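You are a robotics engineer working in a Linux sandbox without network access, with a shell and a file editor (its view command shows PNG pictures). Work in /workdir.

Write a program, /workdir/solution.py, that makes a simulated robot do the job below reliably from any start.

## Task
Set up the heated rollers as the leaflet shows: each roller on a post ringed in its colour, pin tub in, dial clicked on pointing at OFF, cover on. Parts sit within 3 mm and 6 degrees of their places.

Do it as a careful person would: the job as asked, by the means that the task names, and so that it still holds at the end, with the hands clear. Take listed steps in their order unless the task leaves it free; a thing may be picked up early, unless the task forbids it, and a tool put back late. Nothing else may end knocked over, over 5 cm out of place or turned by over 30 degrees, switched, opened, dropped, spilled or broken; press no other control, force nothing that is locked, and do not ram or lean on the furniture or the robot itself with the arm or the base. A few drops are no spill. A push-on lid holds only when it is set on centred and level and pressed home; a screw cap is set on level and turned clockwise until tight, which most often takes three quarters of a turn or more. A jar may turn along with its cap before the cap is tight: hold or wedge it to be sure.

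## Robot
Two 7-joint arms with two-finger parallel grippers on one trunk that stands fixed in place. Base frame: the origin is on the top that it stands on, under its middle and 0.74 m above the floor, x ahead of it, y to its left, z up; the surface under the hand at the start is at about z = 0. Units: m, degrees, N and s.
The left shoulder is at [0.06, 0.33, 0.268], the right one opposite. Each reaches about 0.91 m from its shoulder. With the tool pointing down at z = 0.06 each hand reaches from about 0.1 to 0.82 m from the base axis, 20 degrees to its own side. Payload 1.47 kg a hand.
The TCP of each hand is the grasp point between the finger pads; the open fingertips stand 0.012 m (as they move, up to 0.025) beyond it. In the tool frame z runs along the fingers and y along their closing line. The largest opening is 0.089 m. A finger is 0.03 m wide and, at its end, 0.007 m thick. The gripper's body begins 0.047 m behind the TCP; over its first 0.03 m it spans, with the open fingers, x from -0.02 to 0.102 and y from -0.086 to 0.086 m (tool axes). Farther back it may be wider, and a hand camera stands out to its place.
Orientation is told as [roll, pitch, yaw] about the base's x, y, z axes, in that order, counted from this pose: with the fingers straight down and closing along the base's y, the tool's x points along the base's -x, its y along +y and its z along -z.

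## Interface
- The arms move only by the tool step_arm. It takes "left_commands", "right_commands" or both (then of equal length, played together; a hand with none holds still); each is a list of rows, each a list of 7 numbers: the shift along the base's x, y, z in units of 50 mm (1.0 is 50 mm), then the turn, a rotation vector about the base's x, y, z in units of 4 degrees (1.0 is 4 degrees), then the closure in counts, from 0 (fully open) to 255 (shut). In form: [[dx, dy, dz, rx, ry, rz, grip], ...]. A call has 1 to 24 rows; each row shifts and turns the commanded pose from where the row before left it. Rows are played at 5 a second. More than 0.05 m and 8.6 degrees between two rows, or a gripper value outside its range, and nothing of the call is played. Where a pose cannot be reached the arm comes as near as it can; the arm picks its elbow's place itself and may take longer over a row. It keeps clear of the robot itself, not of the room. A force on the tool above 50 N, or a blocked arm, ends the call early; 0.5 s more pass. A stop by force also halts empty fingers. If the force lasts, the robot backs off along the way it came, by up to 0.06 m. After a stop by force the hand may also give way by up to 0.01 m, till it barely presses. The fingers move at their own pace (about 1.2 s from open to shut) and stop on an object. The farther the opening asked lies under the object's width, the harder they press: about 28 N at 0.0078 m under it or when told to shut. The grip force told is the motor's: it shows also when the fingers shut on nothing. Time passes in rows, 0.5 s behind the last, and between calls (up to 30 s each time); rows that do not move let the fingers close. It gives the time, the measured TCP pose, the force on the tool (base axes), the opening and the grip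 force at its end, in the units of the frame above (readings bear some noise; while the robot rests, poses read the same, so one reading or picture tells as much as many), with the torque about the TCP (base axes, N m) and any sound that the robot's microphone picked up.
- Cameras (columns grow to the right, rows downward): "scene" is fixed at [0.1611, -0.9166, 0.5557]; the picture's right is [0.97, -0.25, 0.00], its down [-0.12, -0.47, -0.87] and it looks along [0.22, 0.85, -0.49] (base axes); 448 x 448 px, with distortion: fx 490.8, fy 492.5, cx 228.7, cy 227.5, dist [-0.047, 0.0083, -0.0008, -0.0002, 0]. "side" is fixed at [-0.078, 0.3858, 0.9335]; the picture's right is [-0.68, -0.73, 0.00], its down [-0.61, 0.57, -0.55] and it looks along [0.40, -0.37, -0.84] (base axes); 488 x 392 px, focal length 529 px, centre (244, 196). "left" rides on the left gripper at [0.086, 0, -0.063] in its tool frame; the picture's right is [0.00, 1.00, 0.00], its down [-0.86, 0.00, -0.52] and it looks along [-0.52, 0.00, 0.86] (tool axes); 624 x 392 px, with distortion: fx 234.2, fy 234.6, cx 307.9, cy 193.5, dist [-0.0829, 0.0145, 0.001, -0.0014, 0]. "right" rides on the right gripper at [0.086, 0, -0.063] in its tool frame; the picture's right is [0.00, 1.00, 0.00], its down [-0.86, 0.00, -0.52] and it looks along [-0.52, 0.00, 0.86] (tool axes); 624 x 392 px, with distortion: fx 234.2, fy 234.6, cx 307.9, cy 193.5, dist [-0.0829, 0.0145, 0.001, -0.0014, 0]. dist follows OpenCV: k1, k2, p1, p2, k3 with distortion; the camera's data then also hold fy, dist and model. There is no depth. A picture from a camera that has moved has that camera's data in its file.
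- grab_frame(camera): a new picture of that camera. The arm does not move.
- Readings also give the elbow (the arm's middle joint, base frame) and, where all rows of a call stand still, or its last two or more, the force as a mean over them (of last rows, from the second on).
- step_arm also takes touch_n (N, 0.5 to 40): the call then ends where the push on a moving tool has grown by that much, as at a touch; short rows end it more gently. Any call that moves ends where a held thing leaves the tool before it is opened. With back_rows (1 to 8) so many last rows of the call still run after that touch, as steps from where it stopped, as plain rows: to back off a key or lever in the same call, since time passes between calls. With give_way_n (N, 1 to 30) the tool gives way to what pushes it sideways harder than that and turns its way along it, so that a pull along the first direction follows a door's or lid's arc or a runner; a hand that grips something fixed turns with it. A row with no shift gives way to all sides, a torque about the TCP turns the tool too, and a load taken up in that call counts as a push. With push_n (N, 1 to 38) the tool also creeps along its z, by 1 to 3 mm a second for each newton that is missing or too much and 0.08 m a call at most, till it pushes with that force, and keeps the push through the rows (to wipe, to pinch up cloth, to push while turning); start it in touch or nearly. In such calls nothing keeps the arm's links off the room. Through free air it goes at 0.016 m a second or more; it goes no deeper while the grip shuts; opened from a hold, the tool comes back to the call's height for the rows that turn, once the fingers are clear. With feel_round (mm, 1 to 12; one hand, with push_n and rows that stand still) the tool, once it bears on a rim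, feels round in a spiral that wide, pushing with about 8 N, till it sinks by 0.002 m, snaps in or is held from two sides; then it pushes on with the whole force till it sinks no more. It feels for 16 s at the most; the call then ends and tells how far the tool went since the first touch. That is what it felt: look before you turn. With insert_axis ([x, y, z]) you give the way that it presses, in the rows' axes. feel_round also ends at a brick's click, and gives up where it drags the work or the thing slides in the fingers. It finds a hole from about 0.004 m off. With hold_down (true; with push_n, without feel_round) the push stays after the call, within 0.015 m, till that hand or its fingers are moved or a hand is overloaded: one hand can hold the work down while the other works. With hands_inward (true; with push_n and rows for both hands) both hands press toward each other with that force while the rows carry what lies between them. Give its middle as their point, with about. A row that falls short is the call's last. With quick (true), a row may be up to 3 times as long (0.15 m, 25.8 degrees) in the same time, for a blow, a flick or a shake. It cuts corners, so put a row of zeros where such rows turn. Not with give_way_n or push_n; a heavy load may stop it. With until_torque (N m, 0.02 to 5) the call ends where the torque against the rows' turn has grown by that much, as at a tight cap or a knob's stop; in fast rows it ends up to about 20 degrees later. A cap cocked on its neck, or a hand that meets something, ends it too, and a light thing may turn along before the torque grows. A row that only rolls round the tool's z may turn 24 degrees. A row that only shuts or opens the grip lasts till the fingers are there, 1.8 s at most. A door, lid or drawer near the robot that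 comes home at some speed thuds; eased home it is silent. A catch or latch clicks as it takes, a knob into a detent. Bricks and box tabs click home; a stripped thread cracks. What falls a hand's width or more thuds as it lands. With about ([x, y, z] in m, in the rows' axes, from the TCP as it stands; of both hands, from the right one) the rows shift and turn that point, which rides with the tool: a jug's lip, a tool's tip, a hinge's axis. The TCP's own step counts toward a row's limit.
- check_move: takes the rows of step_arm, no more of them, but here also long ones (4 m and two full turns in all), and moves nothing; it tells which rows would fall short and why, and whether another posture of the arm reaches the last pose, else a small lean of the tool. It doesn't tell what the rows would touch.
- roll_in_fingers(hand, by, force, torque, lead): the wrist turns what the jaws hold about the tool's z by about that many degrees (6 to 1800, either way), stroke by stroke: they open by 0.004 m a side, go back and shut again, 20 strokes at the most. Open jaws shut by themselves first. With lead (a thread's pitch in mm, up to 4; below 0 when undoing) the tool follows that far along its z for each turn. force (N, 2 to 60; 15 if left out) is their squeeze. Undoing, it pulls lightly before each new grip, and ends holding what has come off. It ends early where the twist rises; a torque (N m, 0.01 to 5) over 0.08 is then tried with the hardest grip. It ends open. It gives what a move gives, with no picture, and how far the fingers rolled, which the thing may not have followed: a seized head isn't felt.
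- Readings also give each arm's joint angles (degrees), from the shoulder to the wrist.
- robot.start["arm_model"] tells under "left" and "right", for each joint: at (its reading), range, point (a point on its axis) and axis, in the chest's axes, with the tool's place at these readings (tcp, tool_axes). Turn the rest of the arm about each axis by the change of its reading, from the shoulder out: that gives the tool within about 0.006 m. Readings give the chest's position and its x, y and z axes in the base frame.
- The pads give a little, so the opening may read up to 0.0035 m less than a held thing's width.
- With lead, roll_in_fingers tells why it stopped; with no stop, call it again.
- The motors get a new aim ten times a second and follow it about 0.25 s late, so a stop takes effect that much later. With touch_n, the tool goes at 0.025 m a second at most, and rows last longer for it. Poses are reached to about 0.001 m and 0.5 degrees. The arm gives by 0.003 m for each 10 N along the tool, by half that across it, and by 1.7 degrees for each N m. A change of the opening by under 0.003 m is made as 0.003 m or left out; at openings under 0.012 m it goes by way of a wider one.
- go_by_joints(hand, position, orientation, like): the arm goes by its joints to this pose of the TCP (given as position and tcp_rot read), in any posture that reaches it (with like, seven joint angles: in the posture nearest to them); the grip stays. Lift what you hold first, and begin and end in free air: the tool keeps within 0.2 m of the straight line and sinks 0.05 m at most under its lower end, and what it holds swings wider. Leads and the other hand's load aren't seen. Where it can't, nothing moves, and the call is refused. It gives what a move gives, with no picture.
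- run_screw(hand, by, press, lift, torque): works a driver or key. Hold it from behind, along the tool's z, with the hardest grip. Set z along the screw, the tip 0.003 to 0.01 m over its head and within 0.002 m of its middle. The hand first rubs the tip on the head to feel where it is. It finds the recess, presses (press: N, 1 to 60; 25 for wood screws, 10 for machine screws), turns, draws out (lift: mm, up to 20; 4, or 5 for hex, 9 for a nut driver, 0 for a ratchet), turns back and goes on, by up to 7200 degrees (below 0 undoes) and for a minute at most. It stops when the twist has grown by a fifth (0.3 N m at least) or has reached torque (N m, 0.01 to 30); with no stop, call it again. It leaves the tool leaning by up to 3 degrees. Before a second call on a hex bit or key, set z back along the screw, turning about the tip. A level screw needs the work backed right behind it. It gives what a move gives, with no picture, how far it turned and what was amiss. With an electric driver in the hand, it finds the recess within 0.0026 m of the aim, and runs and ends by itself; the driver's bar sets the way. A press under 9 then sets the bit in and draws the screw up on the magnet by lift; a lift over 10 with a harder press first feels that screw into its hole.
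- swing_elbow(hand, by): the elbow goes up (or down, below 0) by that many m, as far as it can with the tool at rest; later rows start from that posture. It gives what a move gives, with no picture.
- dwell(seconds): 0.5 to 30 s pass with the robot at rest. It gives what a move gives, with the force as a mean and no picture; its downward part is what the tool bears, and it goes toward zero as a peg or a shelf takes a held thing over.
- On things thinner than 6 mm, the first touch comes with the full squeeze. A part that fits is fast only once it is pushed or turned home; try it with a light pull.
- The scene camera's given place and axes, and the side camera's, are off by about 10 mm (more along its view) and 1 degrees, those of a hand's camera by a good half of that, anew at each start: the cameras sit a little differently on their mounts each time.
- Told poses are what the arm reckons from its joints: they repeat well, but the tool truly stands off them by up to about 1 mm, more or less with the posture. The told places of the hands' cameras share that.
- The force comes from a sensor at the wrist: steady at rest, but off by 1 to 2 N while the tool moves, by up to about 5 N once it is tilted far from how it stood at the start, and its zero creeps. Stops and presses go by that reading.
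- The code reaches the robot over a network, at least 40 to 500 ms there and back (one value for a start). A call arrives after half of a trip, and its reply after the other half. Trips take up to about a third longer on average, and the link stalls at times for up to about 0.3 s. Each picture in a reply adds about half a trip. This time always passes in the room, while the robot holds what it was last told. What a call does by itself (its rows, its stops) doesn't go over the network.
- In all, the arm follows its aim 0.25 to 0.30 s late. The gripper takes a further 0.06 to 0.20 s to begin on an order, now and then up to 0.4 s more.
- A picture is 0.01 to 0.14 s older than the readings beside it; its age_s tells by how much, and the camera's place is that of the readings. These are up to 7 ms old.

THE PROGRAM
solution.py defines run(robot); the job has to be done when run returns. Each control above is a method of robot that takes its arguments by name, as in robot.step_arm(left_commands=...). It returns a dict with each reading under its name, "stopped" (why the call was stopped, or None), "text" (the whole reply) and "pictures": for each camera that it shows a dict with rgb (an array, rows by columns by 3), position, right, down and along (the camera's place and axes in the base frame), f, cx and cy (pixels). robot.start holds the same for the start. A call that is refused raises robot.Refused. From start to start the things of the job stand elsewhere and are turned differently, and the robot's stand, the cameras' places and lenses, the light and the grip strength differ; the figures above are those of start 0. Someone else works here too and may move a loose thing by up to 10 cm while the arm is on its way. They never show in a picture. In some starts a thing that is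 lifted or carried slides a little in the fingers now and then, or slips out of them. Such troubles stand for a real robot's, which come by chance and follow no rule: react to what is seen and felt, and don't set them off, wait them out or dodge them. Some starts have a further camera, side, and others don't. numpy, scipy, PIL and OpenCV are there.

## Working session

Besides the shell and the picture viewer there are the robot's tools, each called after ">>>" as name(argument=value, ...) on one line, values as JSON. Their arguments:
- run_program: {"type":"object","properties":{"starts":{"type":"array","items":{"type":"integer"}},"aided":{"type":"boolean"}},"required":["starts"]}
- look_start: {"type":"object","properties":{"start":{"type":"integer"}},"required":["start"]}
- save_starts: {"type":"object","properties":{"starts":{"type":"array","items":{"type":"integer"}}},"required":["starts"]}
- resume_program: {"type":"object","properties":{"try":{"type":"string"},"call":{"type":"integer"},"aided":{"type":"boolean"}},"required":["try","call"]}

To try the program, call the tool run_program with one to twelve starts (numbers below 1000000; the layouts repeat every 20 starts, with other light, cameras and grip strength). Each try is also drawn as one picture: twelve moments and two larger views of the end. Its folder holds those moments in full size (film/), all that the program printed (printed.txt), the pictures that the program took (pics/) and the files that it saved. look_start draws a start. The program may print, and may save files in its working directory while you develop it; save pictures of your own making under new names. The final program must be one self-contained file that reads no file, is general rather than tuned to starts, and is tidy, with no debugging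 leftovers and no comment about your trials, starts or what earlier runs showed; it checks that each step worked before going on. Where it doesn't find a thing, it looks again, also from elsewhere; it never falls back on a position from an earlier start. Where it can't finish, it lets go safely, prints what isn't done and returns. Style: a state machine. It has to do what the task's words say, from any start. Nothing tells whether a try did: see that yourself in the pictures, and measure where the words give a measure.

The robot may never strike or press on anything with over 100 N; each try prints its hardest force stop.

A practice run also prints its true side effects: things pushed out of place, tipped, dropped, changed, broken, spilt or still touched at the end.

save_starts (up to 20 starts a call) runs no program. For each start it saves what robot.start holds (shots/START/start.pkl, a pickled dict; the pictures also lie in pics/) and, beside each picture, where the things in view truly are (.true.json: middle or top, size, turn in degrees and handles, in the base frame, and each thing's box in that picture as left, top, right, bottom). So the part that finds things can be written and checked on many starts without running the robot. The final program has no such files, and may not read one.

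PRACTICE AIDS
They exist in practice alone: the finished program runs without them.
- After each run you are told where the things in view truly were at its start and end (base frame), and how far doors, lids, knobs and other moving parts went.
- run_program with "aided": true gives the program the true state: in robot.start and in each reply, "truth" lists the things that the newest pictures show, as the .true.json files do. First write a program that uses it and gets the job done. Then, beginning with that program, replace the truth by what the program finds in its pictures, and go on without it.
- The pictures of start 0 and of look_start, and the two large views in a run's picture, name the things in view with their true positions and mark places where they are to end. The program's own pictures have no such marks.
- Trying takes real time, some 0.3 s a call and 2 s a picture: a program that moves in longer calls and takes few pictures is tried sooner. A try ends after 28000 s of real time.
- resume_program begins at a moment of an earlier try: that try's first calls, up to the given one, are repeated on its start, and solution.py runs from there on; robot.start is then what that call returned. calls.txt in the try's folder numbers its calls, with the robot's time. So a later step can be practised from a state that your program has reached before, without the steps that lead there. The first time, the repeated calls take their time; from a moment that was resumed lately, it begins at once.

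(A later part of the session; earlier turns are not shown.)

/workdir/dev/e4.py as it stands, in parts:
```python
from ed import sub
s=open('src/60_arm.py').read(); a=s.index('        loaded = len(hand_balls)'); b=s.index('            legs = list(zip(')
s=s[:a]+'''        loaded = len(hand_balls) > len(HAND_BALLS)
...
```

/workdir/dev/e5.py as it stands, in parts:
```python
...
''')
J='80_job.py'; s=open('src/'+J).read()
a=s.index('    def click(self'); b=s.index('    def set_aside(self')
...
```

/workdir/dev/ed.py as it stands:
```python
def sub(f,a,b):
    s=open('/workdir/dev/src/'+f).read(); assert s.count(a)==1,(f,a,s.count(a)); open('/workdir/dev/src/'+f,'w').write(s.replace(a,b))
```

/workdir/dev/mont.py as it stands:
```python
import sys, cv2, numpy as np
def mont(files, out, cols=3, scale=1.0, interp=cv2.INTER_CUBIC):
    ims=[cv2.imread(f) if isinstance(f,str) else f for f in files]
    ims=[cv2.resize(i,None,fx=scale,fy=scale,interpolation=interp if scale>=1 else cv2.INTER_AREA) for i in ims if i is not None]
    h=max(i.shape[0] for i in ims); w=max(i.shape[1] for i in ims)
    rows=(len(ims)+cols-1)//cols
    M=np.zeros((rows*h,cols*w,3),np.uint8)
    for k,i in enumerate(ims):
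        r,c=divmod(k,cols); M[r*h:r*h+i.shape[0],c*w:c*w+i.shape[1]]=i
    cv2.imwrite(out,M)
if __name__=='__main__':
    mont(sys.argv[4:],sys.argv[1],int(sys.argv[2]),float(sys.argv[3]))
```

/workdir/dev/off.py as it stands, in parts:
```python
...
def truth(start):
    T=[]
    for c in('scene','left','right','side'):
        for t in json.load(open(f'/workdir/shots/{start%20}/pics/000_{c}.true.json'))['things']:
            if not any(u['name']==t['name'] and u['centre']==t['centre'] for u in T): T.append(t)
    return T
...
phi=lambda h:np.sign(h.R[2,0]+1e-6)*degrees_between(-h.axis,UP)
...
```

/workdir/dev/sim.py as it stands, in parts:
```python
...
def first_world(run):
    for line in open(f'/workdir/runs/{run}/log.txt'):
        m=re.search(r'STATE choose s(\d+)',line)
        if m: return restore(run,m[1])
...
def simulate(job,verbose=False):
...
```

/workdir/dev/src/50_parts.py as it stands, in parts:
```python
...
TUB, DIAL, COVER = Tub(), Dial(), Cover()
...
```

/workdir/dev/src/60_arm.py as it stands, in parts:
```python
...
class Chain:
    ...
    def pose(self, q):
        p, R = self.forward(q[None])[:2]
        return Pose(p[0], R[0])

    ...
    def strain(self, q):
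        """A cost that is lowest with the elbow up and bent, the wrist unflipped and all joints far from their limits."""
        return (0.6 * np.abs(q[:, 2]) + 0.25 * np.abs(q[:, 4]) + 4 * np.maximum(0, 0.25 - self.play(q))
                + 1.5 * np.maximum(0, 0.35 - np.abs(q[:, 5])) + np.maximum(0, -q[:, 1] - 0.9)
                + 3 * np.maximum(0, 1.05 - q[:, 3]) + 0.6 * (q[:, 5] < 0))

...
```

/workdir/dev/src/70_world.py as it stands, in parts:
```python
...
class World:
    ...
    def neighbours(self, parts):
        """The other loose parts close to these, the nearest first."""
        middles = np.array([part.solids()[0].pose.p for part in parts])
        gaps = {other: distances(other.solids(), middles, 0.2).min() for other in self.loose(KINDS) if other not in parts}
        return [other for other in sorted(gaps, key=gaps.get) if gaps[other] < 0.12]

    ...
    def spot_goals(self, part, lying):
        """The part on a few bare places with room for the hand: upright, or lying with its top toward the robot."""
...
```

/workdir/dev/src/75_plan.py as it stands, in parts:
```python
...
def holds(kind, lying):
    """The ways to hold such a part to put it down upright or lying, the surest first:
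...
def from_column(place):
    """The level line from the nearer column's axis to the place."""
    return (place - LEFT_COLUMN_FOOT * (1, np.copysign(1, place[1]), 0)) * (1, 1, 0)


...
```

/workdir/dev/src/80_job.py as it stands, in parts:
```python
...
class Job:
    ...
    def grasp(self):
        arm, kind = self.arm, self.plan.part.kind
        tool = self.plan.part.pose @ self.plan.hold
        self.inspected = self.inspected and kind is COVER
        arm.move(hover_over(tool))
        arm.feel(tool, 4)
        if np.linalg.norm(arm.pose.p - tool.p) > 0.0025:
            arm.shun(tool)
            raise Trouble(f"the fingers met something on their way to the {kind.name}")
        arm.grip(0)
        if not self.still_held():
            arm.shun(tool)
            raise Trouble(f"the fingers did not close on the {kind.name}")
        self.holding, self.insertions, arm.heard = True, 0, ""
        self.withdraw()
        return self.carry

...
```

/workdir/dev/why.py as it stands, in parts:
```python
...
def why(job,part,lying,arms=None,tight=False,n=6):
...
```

```bash
cd /workdir/dev; cat sim.py why.py off.py lg ed.py
```

```text
from off import *
import re
NAMES={'pink roller':'pink hair','purple roller':'purple hair','teal roller':'teal hair','pin tub':'pin tub','dial':'heat dial','cover':'roller cover'}
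def first_world(run):
    for line in open(f'/workdir/runs/{run}/log.txt'):
        m=re.search(r'STATE choose s(\d+)',line)
        if m: return restore(run,m[1])
def swing(self,posture,tool,solids,balls):
    for r in self.chain.routes(self.posture,posture,solids,balls):
        self.posture,self.pose=posture,tool; return True
    return False
Arm.swing=swing; Arm.can_move=lambda s,*g:True
_S=np.concatenate([s.skin(0.005) for s in finger_solids(0.040)+PALM_SOLIDS+WRIST_SOLIDS])
def can_reach(self,tool):
    P=tool.at(_S); P=P[P[:,2]<0.16]; d=np.array([from_column(p) for p in P]); a=np.abs(np.degrees(np.arctan2(d[:,1],d[:,0])))
    can_reach.n+=1
    return (np.linalg.norm(d,axis=1)>np.interp(a,[40,80],[0.079,0.0675])).all()
can_reach.n=0
Arm.can_reach=can_reach
def simulate(job,verbose=False):
    import off
    out=[]; off.log=lambda *a: out.append(' '.join(map(str,a)))
    for p in job.world.parts: p.sure=True
    job.world.dial_clicked=True; t0=time.time()
    for k in range(60):
        job.inspected=True
        try:
            st=job.choose()
            if st is None: break
            if st==job.choose_harder: job.choose_harder()
            pl=job.plan; job.use(pl.arm)
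            if not job.reach_over(pl.contact,job.world.solids(),HAND_BALLS): continue
            job.carry()
        except Trouble as t:
            out.append('TROUBLE %s'%t); break
        pl.part.seat,pl.part.pose=pl.goal.seat,pl.goal.pose; job.detours=0 if pl.goal.seat else job.detours+1
    print('  %d plans %.0fs oracle %d'%(sum('PLAN' in x for x in out),time.time()-t0,can_reach.n),flush=True); can_reach.n=0
    for i,x in enumerate(out):
        c=re.search(r'cost ([\d.]+)',x)
        if verbose or not c or float(c[1])>4.5 or 'seat' not in x: print('   ',i,re.sub(r' +',' ',x.replace('PLAN ','').replace(' roller',''))[:170],flush=True)
if __name__=='__main__':
    for run in sys.argv[1:]:
        print(run); simulate(first_world(run))
from off import *
from collections import Counter
def why(job,part,lying,arms=None,tight=False,n=6):
    P=job.planner(part,tight); k=part.kind
    for arm in arms or job.arms:
        C=Counter(); ok=[]
        for hc,hold in holds(k,lying):
            for roll in k.grips:
                tool=part.pose@ROLLS[roll]@hold; key=lambda s:C.update([(round(phi(hold)),s)])
                if abs(tool.R[2,1])>0.42 or tool.axis[2]>0.1: continue
                skin=tool.at(P.skin)
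                if distances(P.floor,skin[skin[:,2]<BODY_TOP+0.003]).min(initial=1)<0.0023: key('floor'); continue
                g=[distances(x,skin,0.012).min() for x in (P.solids,P.robot_parts[arm])]
                if g[1]<=0.002: key('robot'); continue
                if g[0]<=0.002: key('things'); continue
                if P.hand_room(arm,ROLLS[roll]@hold,part.pose)<=0.002: key('way'); continue
                o,q=arm.chain.postures(tool.p[None],tool.R[None])
                if not len(q): key('noIK'); continue
                c=P.contacts(arm,hold,part.pose,[roll])
                if not c:
                    r=arm.chain.room(q,P.solids+P.robot_parts[arm]+P.floor).max()
                    key('armroom' if r<0.005 else 'follow'); continue
                for x in c.values(): ok.append((round(float(hc+x.cost),1),round(hc,1),round(phi(hold)),roll,round(180-tool.tilt),np.degrees(x.posture).round().astype(int).tolist()))
        print(arm.side,len(ok))
        for f in sorted({a for a,b in C}): print('  ',f,{b:v for (a,b),v in C.items() if a==f},end='')
        print()
        for x in sorted(ok)[:n]: print('   ',x)
def near(job): return sorted([p for p in job.world.parts if not p.seat],key=lambda p:np.linalg.norm(from_column(p.pose.at(UP*p.kind.height/2))))
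import glob,pickle,sys,os,json,time
_d=os.path.dirname(os.path.abspath(__file__))
for _f in sorted(glob.glob(_d+'/src/*.py')): exec(compile(open(_f).read(),_f,'exec'),globals())
sys.path.insert(0,_d)
from mont import mont
def robot_solids(A): return MAST+[x for a in A for x in a.column()]
Arm.solids=Arm.links
np.set_printoptions(precision=4,suppress=True,linewidth=170)
def load(run,pat='v*.pkl'):
    D=[pickle.load(open(f,'rb')) for f in sorted(glob.glob(run+'/'+pat))]
    cams={}
    for c in('left','right'):
        p=[d['pic'] for d in D if d.get('cam','right')==c]
        if p: cams[c]=Camera(neutral_gain(p[:1]))
    V=[]
    for d in D:
        c=d.get('cam','right'); r=d['read']
        tool=Pose(r[c+'_position'],Rotation.from_euler('xyz',r[c+'_tcp_rot'],degrees=True).as_matrix()@TOOL_DOWN)
        v=View(d['pic'],cams[c],tool,r[c+'_gripper_width']); v.side=c; v.d=d; V.append(v)
    return V
def truth(start):
    T=[]
    for c in('scene','left','right','side'):
        for t in json.load(open(f'/workdir/shots/{start%20}/pics/000_{c}.true.json'))['things']:
            if not any(u['name']==t['name'] and u['centre']==t['centre'] for u in T): T.append(t)
    return T
def draw(v,pts,k=2,im=None,col=(0,255,0)):
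    if im is None: im=cv2.resize(v.rgb[...,::-1],None,fx=k,fy=k,interpolation=cv2.INTER_CUBIC)
    for u in v.project(np.reshape(pts,(-1,3))):
        if np.abs(u).max()<2000: cv2.circle(im,tuple(np.round(((u+0.5)*k-0.5)*16).astype(int).tolist()),14,col,-1,cv2.LINE_AA,4)
    return im
def calibrated(run,start):
    """survey run -> views with calibrated cameras, heater pose"""
    V=load('/workdir/runs/'+run); f=f'/workdir/dev/cal2_{run}.pkl'
    if os.path.exists(f): c=pickle.load(open(f,'rb'))
    else:
        c={}
        for W in (V[:5],V[10:15]):
            fit=calibrate(W[0].camera,W,spot_heater(W[:1]))
            c[W[0].side]=(W[0].camera.correction,fit.pose.p,fit.pose.R)
        pickle.dump(c,open(f,'wb'))
    for v in V: v.camera.correction=c[v.side][0]; v.camera.calibrated=True
    return V,{k:Pose(*x[1:]) for k,x in c.items()},c
def rect(v,frame,lo,hi,z,px=0.0002):
    xs=np.arange(lo[0],hi[0],px); ys=np.arange(hi[1],lo[1],-px)
    X,Y=np.meshgrid(xs,ys); P=frame.at(np.stack([X,Y,np.full_like(X,z)],-1))
    u=v.project(P).astype(np.float32)
    return cv2.remap(v.rgb[...,::-1].copy(),u,None,cv2.INTER_CUBIC)
def crop(v,pts,k=4,pad=15,gain=1.0):
    pts=np.reshape(pts,(-1,3)); u=v.project(pts)
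    im=cv2.resize(np.clip(v.rgb[...,::-1]*gain,0,255).astype(np.uint8),None,fx=k,fy=k,interpolation=cv2.INTER_CUBIC)
    im=draw(v,pts,k,im); lo=np.maximum(0,(u.min(0)-pad)*k).astype(int); hi=np.maximum(lo+4,((u.max(0)+pad)*k)).astype(int)
    im=im[lo[1]:hi[1],lo[0]:hi[0]]
    return im if im.size else np.zeros((4,4,3),np.uint8)
def wire(b,step=0.005):
    P=[]
    for i in range(3):
        for s in grid((-1,1),(-1,1)):
            t=np.linspace(-1,1,int(2*b.half[i]/step)+2); q=np.zeros((len(t),3)); q[:,i]=t; q[:,[(i+1)%3,(i+2)%3]]=s; P.append(q*b.half)
    return b.pose.at(np.concatenate(P))
class Fake:
    class Refused(Exception): pass
    def __init__(s,n): s.start=pickle.load(open(f'/workdir/shots/{n%20}/start.pkl','rb'))
def loadw(run,first=1,last=999,cams=None):
    V=[]; cams={} if cams is None else cams; st=int(run.split('start')[1])%20; r=Fake(st); A={s:Arm(r,s) for s in('left','right')}
    for f in sorted(glob.glob(f'/workdir/runs/{run}/w*.pkl'))[first-1:last]:
        d=pickle.load(open(f,'rb')); c=d['side']
        if c not in cams: cams[c]=Camera(neutral_gain([d['pic']]))
        A[c].posture=d['posture']
        v=View(d['pic'],cams[c],Pose(*d['tool']),d['opening'],robot_solids(A.values())+A[c].solids()[:6]); v.side=c; v.d=d; V.append(v)
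    return V
def surveyed(run):
    """-> views (calibrated), heater pose"""
    if run.startswith('004'):
        V,H,c=calibrated(run,0); st=int(run.split('start')[1]); r=Fake(st); A={s:Arm(r,s) for s in('left','right')}
        for v in V:
            A[v.side].posture=np.radians(v.d['read'][v.side+'_joint angles']); v.links=robot_solids(A.values())+A[v.side].solids()[:6]; v.cache={}
        return V,H['left']
    V=loadw(run,1,18); f=f'/workdir/dev/cal2_{run}.pkl'
    if os.path.exists(f): c=pickle.load(open(f,'rb'))
    else:
        c={}
        for side in('right','left'):
            W=[v for v in V if v.side==side][:5]
            fit=calibrate(W[0].camera,W,spot_heater(W[:1]))
            c[side]=(W[0].camera.correction,fit.pose.p,fit.pose.R); print(run,side,'support',fit.support)
        pickle.dump(c,open(f,'wb'))
    for v in V: v.camera.correction=c[v.side][0]; v.camera.calibrated=True
    return V,Pose(*c['left'][1:])
RUNS=['004_start0','005_start1','004_start2','005_start3','005_start4','004_start5','004_start14']
def log(*a): print(*a)
def loadn(run,n):
    d=pickle.load(open(f'/workdir/runs/{run}/w{int(n):03d}.pkl','rb')); first=[pickle.load(open(f,'rb')) for f in sorted(glob.glob(f'/workdir/runs/{run}/w*.pkl'))[:14]]
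    cam=Camera(neutral_gain([[x for x in first if x['side']==d['side']][0]['pic']])); cam.correction=d['correction']; cam.calibrated=True
    v=View(d['pic'],cam,Pose(*d['tool']),d['opening']); v.side=d['side']; v.d=d; return v
def show_edges(v,pose,outlines,solids=(),reach=3,k=4,pad=15,gain=1.0):
    O=outlines(pose.local(v.eye().p)); pts=pose.at(np.concatenate([o.points for o in O])); e=Edges(v,pose,O,reach,solids)
    im=cv2.resize(np.clip(v.rgb[...,::-1]*gain,0,255).astype(np.uint8),None,fx=k,fy=k,interpolation=cv2.INTER_CUBIC)
    seen=v.sees(pts,solids); draw(v,pts[~seen],k,im,(255,0,0)); draw(v,pts[seen],k,im,(0,255,255))
    m=e.misfit(pose); u=v.project(pose.at(e.points))
    for a,b in zip(u,u-m[:,None]*e.normals): cv2.circle(im,tuple(np.round(((b+0.5)*k-0.5)*16).astype(int).tolist()),28,(0,255,0),-1,cv2.LINE_AA,4)
    u=v.project(pts); lo=np.maximum(0,(u.min(0)-pad)*k).astype(int); hi=((u.max(0)+pad)*k).astype(int)
    return im[lo[1]:hi[1],lo[0]:hi[0]]
def restore(run,n):
    d=pickle.load(open(f'/workdir/runs/{run}/s{int(n):03d}.pkl','rb')); job=Job(Fake(int(run.split('start')[1]))); w=job.world
    P=lambda p:p and Pose(*p); B=lambda b:Box(P(b[0]),-b[1],b[1]); S=lambda s:Part(KINDS[s[0]],P(s[1]),None if s[2] is None else KINDS[s[0]].seats[s[2]],s[3])
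    w.heater,w.furnishings,w.boards,w.spots,w.parts=P(d['heater']),[B(b) for b in d['furn']],[B(b) for b in d['boards']],d['spots'],[S(s) for s in d['parts']]
    for a,(q,p,o) in zip(job.arms,d['arms']): a.posture,a.pose,a.opening=q,P(p),o
    job.arm,job.holding=job.arms[d['arm']],d['holding']; pl=d['plan']
    if pl and pl['part'] is not None: job.plan=Plan(w.parts[pl['part']],job.arms[pl['arm']],P(pl['hold']),Contact(P(pl['tool']),P(pl['top']),pl['posture'],0),S(pl['goal']),0)
    return job
phi=lambda h:np.sign(h.R[2,0]+1e-6)*degrees_between(-h.axis,UP)
def survey_views(run,last=18):
    V=loadw(run,1,last)
    for v in V: v.camera.correction=[x for x in V if x.side==v.side][-1].d['correction']; v.camera.calibrated=True
    return V
#!/bin/bash
# lg run from to : compact log between times
awk -v a=$2 -v b=$3 '{t=substr($1,2,length($1)-2)+0} /^\[/&&t>=a&&t<=b{print}' /workdir/runs/$1/log.txt | grep -v "${4:-LOOK\|go_b\|seated?}" | sed 's/stopped in row \([0-9]*\) ([a-z ]*): the force on the tool changed.*/TOUCH \1/; s/; the commanded pose.*//' | cut -c1-${W:-170}
def sub(f,a,b):
    s=open('/workdir/dev/src/'+f).read(); assert s.count(a)==1,(f,a,s.count(a)); open('/workdir/dev/src/'+f,'w').write(s.replace(a,b))
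```

```bash
cd /workdir/dev; cp -r src src_bak4; python - <<'E'
from ed import sub
sub('60_arm.py','+ 0.6 * (q[:, 5] < 0))','+ 1.3 * (q[:, 5] < 0))')
sub('80_job.py','''        self.inspected = self.inspected and kind is COVER
''','''        self.inspected = self.inspected and kind is COVER
        self.world.dial_clicked &= kind is not DIAL
''')
E
ls ../runs | tail -20; export OMP_NUM_THREADS=1; (timeout 550 python sim.py 018_start10 018_start14 018_start15 > /tmp/a.txt 2>&1 &  timeout 550 python sim.py 015_start2 015_start5 015_start7 > /tmp/b.txt 2>&1; wait); cat /tmp/a.txt /tmp/b.txt
```

```text
010_start16
010_start17
011_start17
012_start0
012_start13
012_start17
013_start13
014_start17
015_start1
015_start2
015_start3
015_start4
015_start5
015_start7
016_start16
016_start7
017_start16
018_start10
018_start14
018_start15
018_start10
  16 plans 51s oracle 0
    10 purple [0.1686 0.0879 0.0159] tilt 90 left phi 90 cost 1.3 (array([0.394, 0.15 , 0.024]), 90) [ 68. -41. -0. 159. -0. 62. -108.]
    13 dial [ 0.2134 -0.4921 0.008 ] tilt 0 right phi 0 cost 4.3 (array([ 0.57, -0.42, 0. ]), 0) [ -5. -63. -36. 163. -32. 78. 161.]
018_start14
  12 plans 35s oracle 0
    10 teal [0.2893 0.3788 0.0078] tilt 14 right phi 45 cost 5.0 seat [ 74. 36. -5. 78. 21. 39. -33.]
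    12 TROUBLE no dial can be reached
018_start15
  15 plans 30s oracle 0
    10 purple [0.4193 0.1066 0.016 ] tilt 90 left phi 75 cost 2.1 (array([0.424, 0.18 , 0.024]), 90) [ 35. 7. 1. 114. -6. 73. -21.]
015_start2
  16 plans 79s oracle 0
    9 pink [0.2206 0.3859 0.0191] tilt 90 left phi 90 cost 8.9 (array([0.424, 0.24 , 0.027]), 90) [ -66. -24. 35. 143. -164. -59. -60.]
    10 pink [0.424 0.24 0.027] tilt 90 right phi 75 cost 4.7 seat [ 65. 31. 2. 83. -17. 61. -106.]
    11 purple [0.2189 0.1472 0.016 ] tilt 90 right phi 90 cost 1.3 (array([0.424, 0.18 , 0.024]), 90) [ 39. 8. 38. 117. -6. 57. -102.]
    12 purple [0.424 0.18 0.024] tilt 90 right phi -60 cost 4.7 seat [ 64. 18. 5. 106. -39. 51. 92.]
    14 dial [ 0.2589 -0.4174 0.0079] tilt 0 right phi 15 cost 7.0 seat [ -57. -26. 9. 150. -157. -53. 96.]
015_start5
  16 plans 50s oracle 0
    9 pink [0.2228 0.3178 0.0191] tilt 90 left phi -105 cost 9.3 (array([0.424, 0.24 , 0.027]), 90) [ 28. -4. -5. 135. 165. -67. -165.]
    11 purple [0.4564 0.1151 0.016 ] tilt 90 left phi 90 cost 1.7 (array([0.424, 0.15 , 0.024]), 90) [ 26. 6. -0. 117. 0. 57. 27.]
015_start7
  14 plans 45s oracle 136
    12 dial [ 0.2597 -0.3635 0.0079] tilt 0 right phi 15 cost 5.5 seat [ 38. -50. -39. 154. -25. 86. -160.]
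```

```bash
cd /workdir/dev; export OMP_NUM_THREADS=1; cat > t30.py <<'E'
from sim import *
from why import *
job=first_world('018_start14')
simulate(job)
d=[p for p in job.world.parts if p.kind is DIAL][0]
print(d.pose.p, from_column(d.pose.p))
print([(p.kind.name,p.pose.p.round(3), p.pose.R[:2,0].round(2)) for p in job.world.parts if not p.seat], job.world.heater.p, job.world.heater.R[:2,0])
for b in job.world.furnishings: print(b.pose.p,b.half)
why(job,d,False)
why(job,d,False,tight=True)
print([(round(c,1),round(phi(h)),h.p.round(4)) for c,h in holds(DIAL,False)])
for nb in job.world.neighbours([d]): print(nb.kind.name, len(job.world.spot_goals(nb,False)))
E
python t30.py; ls ../shots/14/pics
```

```text
  12 plans 34s oracle 0
    10 teal [0.2893 0.3788 0.0078] tilt 14 right phi 45 cost 5.0 seat [ 74. 36. -5. 78. 21. 39. -33.]
    12 TROUBLE no dial can be reached
[ 0.3348 -0.5573  0.0505] [ 0.2748 -0.2273  0.    ]
[('dial', array([ 0.335, -0.557,  0.05 ]), array([-0.94, -0.21])), ('cover', array([ 0.349, -0.4  ,  0.008]), array([-0.,  1.]))] [ 0.2367 -0.0731  0.    ] [-0.0863 -0.9963]
[ 0.5423 -0.0352  0.1275] [0.1485 0.21   0.01  ]
[ 0.6005 -0.0365  0.0601] [0.065 0.21  0.06 ]
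[0.3153 0.523  0.0451] [0.147 0.117 0.045]
[0.3153 0.523  0.0801] [0.117 0.087 0.08 ]
[ 0.3145 -0.6287  0.025 ] [0.152 0.082 0.025]
[ 0.3145 -0.6287  0.045 ] [0.122 0.052 0.045]
right 0
   -105 {'floor': 27}   -90 {'floor': 42}   -15 {'things': 24}   0 {'things': 24}   15 {'things': 24}   90 {'floor': 9, 'things': 33}   105 {'floor': 16, 'things': 11}
left 0
   -105 {'floor': 27}   -90 {'floor': 42}   -15 {'things': 24}   0 {'things': 24}   15 {'things': 24}   90 {'floor': 9, 'things': 33}   105 {'floor': 16, 'things': 11}
right 0
   -105 {'floor': 27}   -90 {'floor': 42}   -15 {'things': 24}   0 {'things': 24}   15 {'things': 24}   90 {'floor': 9, 'things': 33}   105 {'floor': 16, 'things': 11}
left 0
   -105 {'floor': 27}   -90 {'floor': 42}   -15 {'things': 24}   0 {'things': 24}   15 {'things': 24}   90 {'floor': 9, 'things': 33}   105 {'floor': 16, 'things': 11}
[(0.8, 0, array([0.    , 0.    , 0.0279])), (1.6, 15, array([0.0037, 0.    , 0.0314])), (2.3, -15, array([-0.0037,  0.    ,  0.0314])), (3.2, 90, array([0.0144, 0.    , 0.0125])), (3.2, 90, array([0.0109, 0.    , 0.0125])), (3.7, 105, array([0.0139, 0.    , 0.0098])), (3.7, 105, array([0.0142, 0.    , 0.0097])), (3.9, -90, array([-0.0144,  0.    ,  0.0125])), (3.9, -90, array([-0.0109,  0.    ,  0.0125])), (3.9, 90, array([0.0189, 0.    , 0.0125])), (4.2, 120, array([0.0125, 0.    , 0.0083])), (4.2, 120, array([0.0156, 0.    , 0.0065])), (4.4, -105, array([-0.0139,  0.    ,  0.0098])), (4.4, -105, array([-0.0142,  0.    ,  0.0097])), (4.6, -90, array([-0.0189,  0.    ,  0.0125])), (4.7, 135, array([0.0102, 0.    , 0.0073])), (4.7, 135, array([0.0151, 0.    , 0.0024])), (4.9, -120, array([-0.0125,  0.    ,  0.0083])), (4.9, -120, array([-0.0156,  0.    ,  0.0065])), (5.1, 105, array([0.0222, 0.    , 0.0115])),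 (5.2, 150, array([0.0072, 0.    , 0.005 ])), (5.4, -135, array([-0.0102,  0.    ,  0.0073])), (5.4, -135, array([-0.0151,  0.    ,  0.0024])), (np.float64(5.6), 150, array([ 0.0126,  0.    , -0.0043])), (5.7, 165, array([0.0037, 0.    , 0.0036])), (5.8, -105, array([-0.0222,  0.    ,  0.0115])), (5.9, -150, array([-0.0072,  0.    ,  0.005 ])), (np.float64(6.2), 120, array([0.0236, 0.    , 0.0038])), (6.2, 180, array([0.    , 0.    , 0.0031])), (np.float64(6.3), -150, array([-0.0126,  0.    , -0.0043])), (np.float64(6.9), -120, array([-0.0236,  0.    ,  0.0038]))]
cover 0
000_left.json
000_left.png
000_left.true.json
000_right.json
000_right.png
000_right.true.json
000_scene.json
000_scene.png
000_scene.true.json
000_side.json
000_side.png
000_side.true.json
```

>>> look_start(start=14)

```text
clock: 0.0
left_position: [0.492, 0.4478, 0.311]
left_tcp_rot: [0.0, -0.1, 0.0]
left_contact_force: [0.0, 0.0, 0.0]
left_wrist_torque: [0.0, 0.0, 0.0]
left_gripper_width: 0.0889
left_grasp_force: 0.1
left_joint angles: [-66.6, -9.5, 47.5, 110.1, 7.3, 76.4, 158.7]
left_elbow: [0.0899, 0.302, 0.563]
right_position: [0.4946, 0.0079, 0.3015]
right_tcp_rot: [0.0, 0.0, 0.0]
right_contact_force: [0.0, 0.0, 0.0]
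right_wrist_torque: [0.0, 0.0, 0.0]
right_gripper_width: 0.0889
right_grasp_force: 0.2
right_joint angles: [23.0, 14.9, 17.6, 86.8, -4.5, 78.9, -139.1]
right_elbow: [0.1681, -0.2669, 0.5381]
chest position: [-0.0001, 0.0001, 0.2679]
chest axes: [[1.0, 0.0, 0.0], [0.0, 1.0, 0.0], [0.0, 0.0, 1.0]]
head pan, tilt: [-7.6, 63.7]
pictures: runs/019_start14/pics/000_scene.png, runs/019_start14/pics/000_right.png, runs/019_start14/pics/000_left.png, runs/019_start14/pics/000_side.png
```

View /workdir/runs/019_start14/pics/000_scene.png

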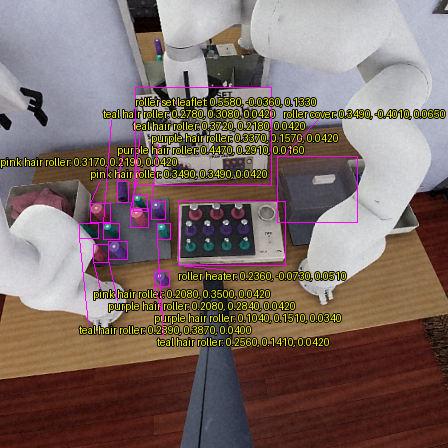

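```bash
cd /workdir/dev; grep "FOUND\|TROUBLE\|PLAN" ../runs/018_start14/log.txt | cut -c1-900; python -c "
from off import *
for t in truth(14):
    if 'hair' not in t['name']: print(t['name'],t['centre'],t.get('size'),t.get('yaw'),t.get('tilt'))"
```

```text
[76] FOUND [('pink', [0.349, 0.349, 0.008], 0, np.True_), ('pink', [0.208, 0.35, 0.008], 0, np.True_), ('pink', [0.317, 0.22, 0.008], 0, np.True_), ('purp', [0.208, 0.284, 0.008], 0, np.True_), ('purp', [0.104, 0.152, 0.0], 0, np.True_), ('purp', [0.413, 0.288, 0.016], 90, np.False_), ('purp', [0.337, 0.157, 0.008], 0, np.True_), ('teal', [0.278, 0.308, 0.008], 0, np.True_), ('teal', [0.289, 0.379, 0.008], 14, np.False_), ('teal', [0.256, 0.142, 0.008], 0, np.True_), ('teal', [0.372, 0.219, 0.008], 0, np.True_), ('pin ', [0.173, -0.381, 0.008], 0, np.True_), ('dial', [0.335, -0.557, 0.05], 23, np.False_), ('cove', [0.349, -0.4, 0.008], 0, True)]
[76] PLAN pin tub [ 0.1732 -0.3814  0.008 ] tilt 0 right phi 30 cost 3.6 seat  [ -3. -26.   1. 145.  -9.  89. 162.]
[151] TROUBLE no dial can be reached
[208] FOUND [('pink', [0.349, 0.35, 0.008], 0, np.True_), ('pink', [0.208, 0.351, 0.008], 0, np.True_), ('pink', [0.317, 0.22, 0.008], 0, np.True_), ('purp', [0.104, 0.152, 0.0], 0, np.True_), ('purp', [0.414, 0.288, 0.016], 90, np.False_), ('purp', [0.208, 0.285, 0.008], 0, np.True_), ('purp', [0.337, 0.158, 0.008], 0, np.True_), ('teal', [0.256, 0.142, 0.008], 0, np.True_), ('teal', [0.278, 0.309, 0.008], 0, np.True_), ('teal', [0.289, 0.379, 0.008], 15, np.True_), ('teal', [0.372, 0.219, 0.008], 0, np.True_), ('dial', [0.171, -0.454, 0.008], 0, np.True_), ('cove', [0.349, -0.401, 0.008], 0, True)]
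[208] PLAN dial [ 0.1708 -0.454   0.0079] tilt 0 right phi 0 cost 5.5 seat  [-104.  -33.   48.  145. -153.  -61.  -78.]
[264] TROUBLE there is no way to carry the dial
[348] FOUND [('pink', [0.349, 0.349, 0.008], 0, np.True_), ('pink', [0.208, 0.35, 0.008], 0, np.True_), ('pink', [0.317, 0.22, 0.008], 0, np.True_), ('purp', [0.104, 0.152, 0.0], 0, np.True_), ('purp', [0.208, 0.285, 0.008], 0, np.True_), ('purp', [0.337, 0.158, 0.008], 0, np.True_), ('purp', [0.413, 0.288, 0.016], 90, np.False_), ('teal', [0.278, 0.309, 0.008], 0, np.True_), ('teal', [0.256, 0.142, 0.008], 0, np.True_), ('teal', [0.289, 0.379, 0.008], 15, np.False_), ('teal', [0.372, 0.219, 0.008], 0, np.True_), ('dial', [0.391, -0.12, -0.0], 0, np.True_), ('cove', [0.349, -0.4, 0.008], 0, True)]
[348] PLAN dial [ 0.3913 -0.1201 -0.0001] tilt 0 right phi 15 cost 3.1 seat  [ 37.  -2.   1. 125. -10.  69. 147.]
roller heater [0.236, -0.073, 0.051] [0.335, 0.205, 0.102] -95.0 0
pin tub [0.173, -0.383, 0.033] [0.048, 0.048, 0.05] 129.0 0
roller cover [0.349, -0.401, 0.065] [0.24, 0.19, 0.113] -90.0 0
heat dial [0.17, -0.456, 0.017] [0.034, 0.033, 0.018] -101.0 0
roller set leaflet [0.558, -0.036, 0.133] [0.42, 0.193, 0.265] -91.0 0
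```

```bash
cd /workdir/dev; export OMP_NUM_THREADS=1; cat src/30_view.py
```

```text
# ---------------------------------------------------------------- pictures

HUES = {"pink": (336, 19, 0.24), "purple": (266, 24, 0.28), "teal": (181, 24, 0.26),
        "yellow": (45, 10, 0.60), "wood": (29, 13, 0.25), "blue": (220, 15, 0.55)}


def ramp(value, low, high):
    return np.clip((value - low) / (high - low), 0, 1)


def neutral_gain(pictures):
    """Channel gains that turn the pale parts of these pictures grey."""
    pixels = np.concatenate([picture["rgb"][::3, ::3].reshape(-1, 3) for picture in pictures]) / 255
    top = pixels.max(1)
    pale = pixels[(top > 0.5) & (top < 0.98) & (top - pixels.min(1) < 0.25 * top)]
    if len(pale) < 100:
        return np.ones(3)
    return 1 / np.median(pale / pale.mean(1, keepdims=True), axis=0)


class Camera:
    """What is learnt about one hand camera: its colour cast and how it truly sits on its mount."""

    def __init__(self, gain):
        self.gain = gain
        self.correction = np.zeros(6)
        self.calibrated = False


class View:
    """One picture of a hand camera. tool is the TCP's pose; links are the robot's solids that may show in it."""

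    def __init__(self, picture, camera, tool, opening, links=()):
        self.camera, self.tool, self.opening, self.links = camera, tool, opening, links
        self.rgb = picture["rgb"]
        axes = np.c_[picture["right"], picture["down"], picture["along"]]
        self.told = Pose(picture["position"], Rotation.from_matrix(axes).as_matrix())
        self.focal = np.array([picture["f"], picture.get("fy", picture["f"])], float)
        self.centre = np.array([picture["cx"], picture["cy"]], float)
        self.dist = np.array(picture.get("dist", np.zeros(5)), float)
        self.size = np.array(self.rgb.shape[1::-1])
        self.cache = {}

    def eye(self, correction=None):
        correction = self.camera.correction if correction is None else correction
        return self.told @ Pose(correction[:3], turn(correction[3:]))

    def project(self, points, eye=None):
        q = (eye or self.eye()).local(points)
        depth = np.maximum(q[..., 2], 1e-3)
        x, y = q[..., 0] / depth, q[..., 1] / depth
        k1, k2, p1, p2, k3 = self.dist
        r = np.minimum(x * x + y * y, 4.0)
        bend = 1 + r * (k1 + r * (k2 + r * k3))
        return np.stack([x * bend + 2 * p1 * x * y + p2 * (r + 2 * x * x),
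                         y * bend + p1 * (r + 2 * y * y) + 2 * p2 * x * y], -1) * self.focal + self.centre

    def on_level(self, pixels, z):
        """Where the pixels' lines of sight meet the height z."""
        matrix = np.array([[self.focal[0], 0, self.centre[0]], [0, self.focal[1], self.centre[1]], [0, 0, 1]])
        plain = cv2.undistortPoints(np.array(pixels, float).reshape(-1, 1, 2), matrix, self.dist).reshape(-1, 2)
        eye = self.eye()
        rays = np.c_[plain, np.ones(len(plain))] @ eye.R.T
        return eye.p + rays * ((z - eye.p[2]) / np.minimum(rays[:, 2], -1e-3))[:, None]

    def channel(self, name):
        if name not in self.cache:
            self.cache[name] = self.compute(name).astype(np.float32)
        return self.cache[name]

    def compute(self, name):
        if name == "colour":
            return self.rgb / 255 * self.camera.gain
        if name == "hsv":
            return cv2.cvtColor(cv2.GaussianBlur(self.channel("colour"), (0, 0), 0.7), cv2.COLOR_RGB2HSV)
        hue, saturation, value = self.channel("hsv").transpose(2, 0, 1)
        if name == "white":
            return value * (1 - saturation)
        if name == "dark":
            return -0.5 * np.log(value + 0.06)
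        if name == "grey":
            return ramp(saturation, 0.36, 0.26) * ramp(value, 0.1, 0.16)
        if name == "roller":
            return np.max([self.channel(colour) for colour in ("pink", "purple", "teal")], 0)
        if name == "pale":
            return self.channel("grey") * ramp(value, 0.55, 0.7)
        if name == "black":
            dark = cv2.morphologyEx(self.channel("dark"), cv2.MORPH_CLOSE, np.ones((5, 5)))
            return ramp(cv2.morphologyEx(dark, cv2.MORPH_TOPHAT, np.ones((51, 51))), 0.1, 0.25)
        if name == "spark":
            return cv2.morphologyEx(self.channel("white"), cv2.MORPH_TOPHAT, np.ones((7, 7)))
        middle, spread, least = HUES[name]
        off = np.abs((hue - middle + 180) % 360 - 180)
        return (ramp(off, spread + 4, spread - 4) * ramp(saturation, least - 0.06, least + 0.06)
                * ramp(value, 0.05, 0.10))

    def free(self):
        """1 where the picture is neither hidden by the robot nor at its border."""
        key = ("free", self.camera.calibrated)
        if key not in self.cache:
            rows, columns = self.size[::-1] // 8
            ground = self.on_level(grid(np.arange(rows), np.arange(columns))[:, ::-1] * 8 + 3.5, 0)
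            hidden = np.zeros(len(ground), bool)
            for link in self.links:
                hidden |= crosses(link, ground, self.eye().p, 0)
            mask = cv2.resize(np.uint8(~hidden).reshape(rows, columns), tuple(self.size), 0, 0, 0, cv2.INTER_NEAREST)
            for solid in finger_solids(self.opening) + PALM_SOLIDS:
                pixels = np.clip(self.project(self.tool.at(solid.corners())), -2000, 2000)
                cv2.fillConvexPoly(mask, cv2.convexHull(np.round(pixels).astype(np.int32)), 0)
            width = 5 if self.camera.calibrated else 41
            mask = cv2.erode(mask, np.ones((width, width), np.uint8))
            mask[:3], mask[-3:], mask[:, :3], mask[:, -3:] = 0, 0, 0, 0
            self.cache[key] = mask.astype(np.float32)
        return self.cache[key]

    def read(self, name, points):
        return sample(self.channel(name), self.project(points))

    def sees(self, points, solids=(), margin=0.0005):
        """Which points lie in the picture with none of the solids before them."""
        seen = sample(self.free(), self.project(points)) > 0.99
        eye = self.eye().p
        for solid in solids:
            index = np.flatnonzero(seen)
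            if len(index):
                seen[index] = ~crosses(solid, points[index], eye, margin)
        return seen


def crosses(solid, points, eye, margin):
    """Whether the lines from the points to the eye pass through the solid."""
    start, end = solid.pose.local(points), solid.pose.local(eye)
    along = end - start
    along[np.abs(along) < 1e-9] = 1e-9
    round_solid = isinstance(solid, Cylinder)
    half = (solid.half[[0, 0, 1]] if round_solid else solid.half) + margin
    first, second = (-half - start) / along, (half - start) / along
    enter, leave = np.minimum(first, second).max(1), np.maximum(first, second).min(1)
    if round_solid:
        a, b = (along[:, :2] ** 2).sum(1), (along[:, :2] * start[:, :2]).sum(1)
        root = np.sqrt(np.maximum(b * b - a * ((start[:, :2] ** 2).sum(1) - half[0] ** 2), 0))
        enter, leave = np.maximum(enter, (-b - root) / a), np.minimum(leave, (-b + root) / a)
    return np.maximum(enter, 0.002 / np.linalg.norm(along, axis=1)) < np.minimum(leave, 1)


def sample(image, pixels):
    flat = np.clip(pixels.reshape(-1, 2), -9, 9999).astype(np.float32)
    count = len(flat)
    flat = np.concatenate([flat, np.zeros((1024 - count % 1024, 2), np.float32)]).reshape(-1, 1024, 2)
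    values = cv2.remap(image, flat, None, cv2.INTER_LINEAR, borderMode=cv2.BORDER_REPLICATE)
    return values.reshape((-1,) + image.shape[2:])[:count].reshape(pixels.shape[:-1] + image.shape[2:])


class Outline:
    """Points on a thing's edge in its own frame, with the edge's direction, the way out of it,
    and the channel that is higher inside than outside."""

    def __init__(self, points, tangents, outward, channel):
        self.points, self.channel = points, channel
        self.tangents = np.broadcast_to(tangents, points.shape)
        self.outward = np.broadcast_to(outward, points.shape)


def disc_outline(centre, radius, channel, count=24):
    ring = circle(count)
    return Outline(centre + ring * radius, np.cross(UP, ring), ring, channel)


def line_outline(start, end, outward, channel, count):
    share = np.linspace(0.06, 0.94, count)[:, None]
    return Outline(start + share * (end - start), unit(end - start), np.array(outward, float), channel)


def cylinder_outlines(eye, radius, low, high, channel, ends=(True, True), bevel=0.001):
    """The silhouette of a cylinder on the z axis as seen from eye."""
    ring = circle(28)
    facing, distance = ring @ eye > radius, np.hypot(eye[0], eye[1])
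    outlines = []
    for z, sign, wanted in ((low, -1, ends[0]), (high, 1, ends[1])):
        rim = ring[facing != (sign * (eye[2] - z) > 0)]
        if wanted and len(rim):
            from_side = np.abs(rim @ eye - radius)[:, None] > abs(eye[2] - z)
            points = rim * radius + UP * z - bevel * np.where(from_side, rim, sign * UP)
            outlines.append(Outline(points, np.cross(UP, rim), rim + sign * UP, channel))
    if distance > radius * 1.05:
        for sign in (-1, 1):
            side = turn(UP * sign * np.arccos(radius / distance)) @ unit([eye[0], eye[1], 0])
            count = int(np.clip((high - low) / 0.005, 3, 12))
            outlines.append(line_outline(side * radius + UP * low, side * radius + UP * high, side, channel, count))
    return outlines


def box_outlines(eye, low, high, channel, spacing=0.004):
    """The silhouette of an upright box as seen from eye."""
    bounds = np.array([low, high], float)
    outlines = []
    for i, j, k in ((0, 1, 2), (1, 2, 0), (2, 0, 1)):
        for side_i, side_j in grid((0, 1), (0, 1)):
            outward, start = np.zeros(3), bounds[0].copy()
            outward[[i, j]] = 2 * side_i - 1, 2 * side_j - 1
            start[[i, j]] = bounds[side_i, i], bounds[side_j, j]
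            facing = (eye - start) * outward > 0
            if facing[i] != facing[j]:
                end = start.copy()
                end[k] = bounds[1, k]
                outlines.append(line_outline(start, end, outward, channel, int((end[k] - start[k]) / spacing) + 1))
    return outlines


def rectangle_outlines(frame, half, channel):
    """The edges of a rectangle that lies in the frame's x-y plane."""
    outlines = []
    for i, sign in grid((0, 1), (-1, 1)):
        outward, along = frame.R[:, i] * sign, frame.R[:, 1 - i] * half[1 - i]
        middle = frame.p + outward * half[i]
        outlines.append(line_outline(middle - along, middle + along, outward, channel, 24))
    return outlines


class Silhouette:
    """The points of a thing's outlines that a view should show, with their pixels and the way out across them."""

    def __init__(self, view, pose, outlines, solids=()):
        self.view = view
        points, tangents, outward = (np.concatenate([getattr(o, name) for o in outlines])
                                     for name in ("points", "tangents", "outward"))
        seen = view.sees(pose.at(points), solids)
        self.points, self.channels = points[seen], np.concatenate([[o.channel] * len(o.points) for o in outlines])[seen]
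        self.least = np.where(np.isin(self.channels, list(HUES)), 0.35, 0.07)
        self.pixels, ahead, beyond = view.project(pose.at([points, points + 1e-4 * tangents, points + 1e-4 * outward]))[:, seen]
        self.normals = unit((ahead - self.pixels)[:, ::-1] * (1, -1))
        self.normals *= np.where(((beyond - self.pixels) * self.normals).sum(1) < 0, -1, 1)[:, None]

    def read(self, pixels):
        """Each point's channel at its row of pixels."""
        values = np.zeros(pixels.shape[:2])
        for name in np.unique(self.channels):
            values[self.channels == name] = sample(self.view.channel(name), pixels[self.channels == name])
        return values

    def contrast(self, points):
        """How sharp the outline is in the picture, for each of several places of its points."""
        pixels, out = self.view.project(points).transpose(1, 0, 2), 1.5 * self.normals[:, None]
        drop = self.read(pixels - out) - self.read(pixels + out)
        return np.clip(drop / (2.5 * self.least[:, None]), -0.5, 1).sum(0)


def search(pose, outlines, views, steps, solids=(), pivot=None):
    """The pose at which the views show the sharpest outline, of those that these steps of the pivot give."""
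    frame = pose @ (pivot or Pose(R=pose.R.T))
    turns, scores = turn(steps[:, 3:]), -0.01 * np.linalg.norm(steps, axis=1)
    for view in views:
        silhouette = Silhouette(view, pose, outlines(pose.local(view.eye().p)), solids)
        points = frame.local(pose.at(silhouette.points))
        scores += silhouette.contrast(frame.at(points @ turns.transpose(0, 2, 1) + steps[:, None, :3]))
    best = scores.argmax()
    return frame @ Pose(steps[best, :3], turns[best]) @ frame.inverse() @ pose


def span(half, step):
    return np.arange(-half, half + step / 2, step)


class Edges:
    """Where a view shows the edges that a thing at this pose should have, searched within reach pixels."""

    def __init__(self, view, pose, outlines, reach, solids=()):
        silhouette = Silhouette(view, pose, outlines, solids)
        points, pixels, normals = silhouette.points, silhouette.pixels, silhouette.normals
        self.view, self.expected = view, len(points)

        offsets = span(reach + 1.5, 0.5)
        profiles = silhouette.read(pixels[:, None] + offsets[:, None] * normals[:, None])
        offsets = offsets[3:-3]
        drop = profiles[:, :-6] + profiles[:, 1:-5] - profiles[:, 5:-1] - profiles[:, 6:]
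        best = np.argmax(drop * (1 - 0.4 * (offsets / reach) ** 2), 1)
        strong = drop[np.arange(len(best)), best] / 2 > silhouette.least

        # The colour's change across the edge, summed up, places it to a fraction of a pixel.
        found = offsets[best]
        for _ in range(2):
            across = found[:, None] + span(2.25, 0.5)
            colours = sample(view.channel("colour"), pixels[:, None] + across[..., None] * normals[:, None])
            outside = colours[:, -2:].mean(1, keepdims=True)
            change = colours[:, :2].mean(1, keepdims=True) - outside
            share = ((colours - outside) * change).sum(2) / ((change ** 2).sum(2) + 1e-6)
            found = found + np.clip(0.5 * share.sum(1) - 2.5, -1, 1)
        good = strong & (sample(view.free(), pixels + (found[:, None] + 1) * normals) > 0.99)
        self.points, self.normals = points[good], normals[good]
        self.targets = ((pixels * normals).sum(1) + found)[good]

    def misfit(self, pose, eye=None):
        return (self.view.project(pose.at(self.points), eye) * self.normals).sum(1) - self.targets


class Fit:
    """A pose drawn onto the edges of several views. support is the share of its outline that they show."""

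    def __init__(self, pose, outlines, views, spread, solids=(), reaches=(6, 4, 2.5, 2), pivot=None):
        """spread is how far the pose may be off, along and about the axes of the pivot, a frame on the thing;
        without one, along and about those of the base."""
        pivot = pivot or Pose(R=pose.R.T)
        start = pose @ pivot

        def prior(step):
            return (start.step_to(pose.nudged(step) @ pivot).reshape(2, 3) @ start.R).ravel() / spread

        for reach in reaches:
            edges = [Edges(view, pose, outlines(pose.local(view.eye().p)), reach, solids) for view in views]
            step = solve_robust(lambda x: np.concatenate([e.misfit(pose.nudged(x)) for e in edges]),
                                np.zeros(6), prior, 0.6 * reach, 3)
            pose = pose.nudged(step)
        self.pose = pose
        self.hits = np.array([(np.abs(e.misfit(pose)) < 1.2).sum() for e in edges])
        self.expected = np.array([e.expected for e in edges])
        self.support = self.hits.sum() / max(self.expected.sum(), 12)
```

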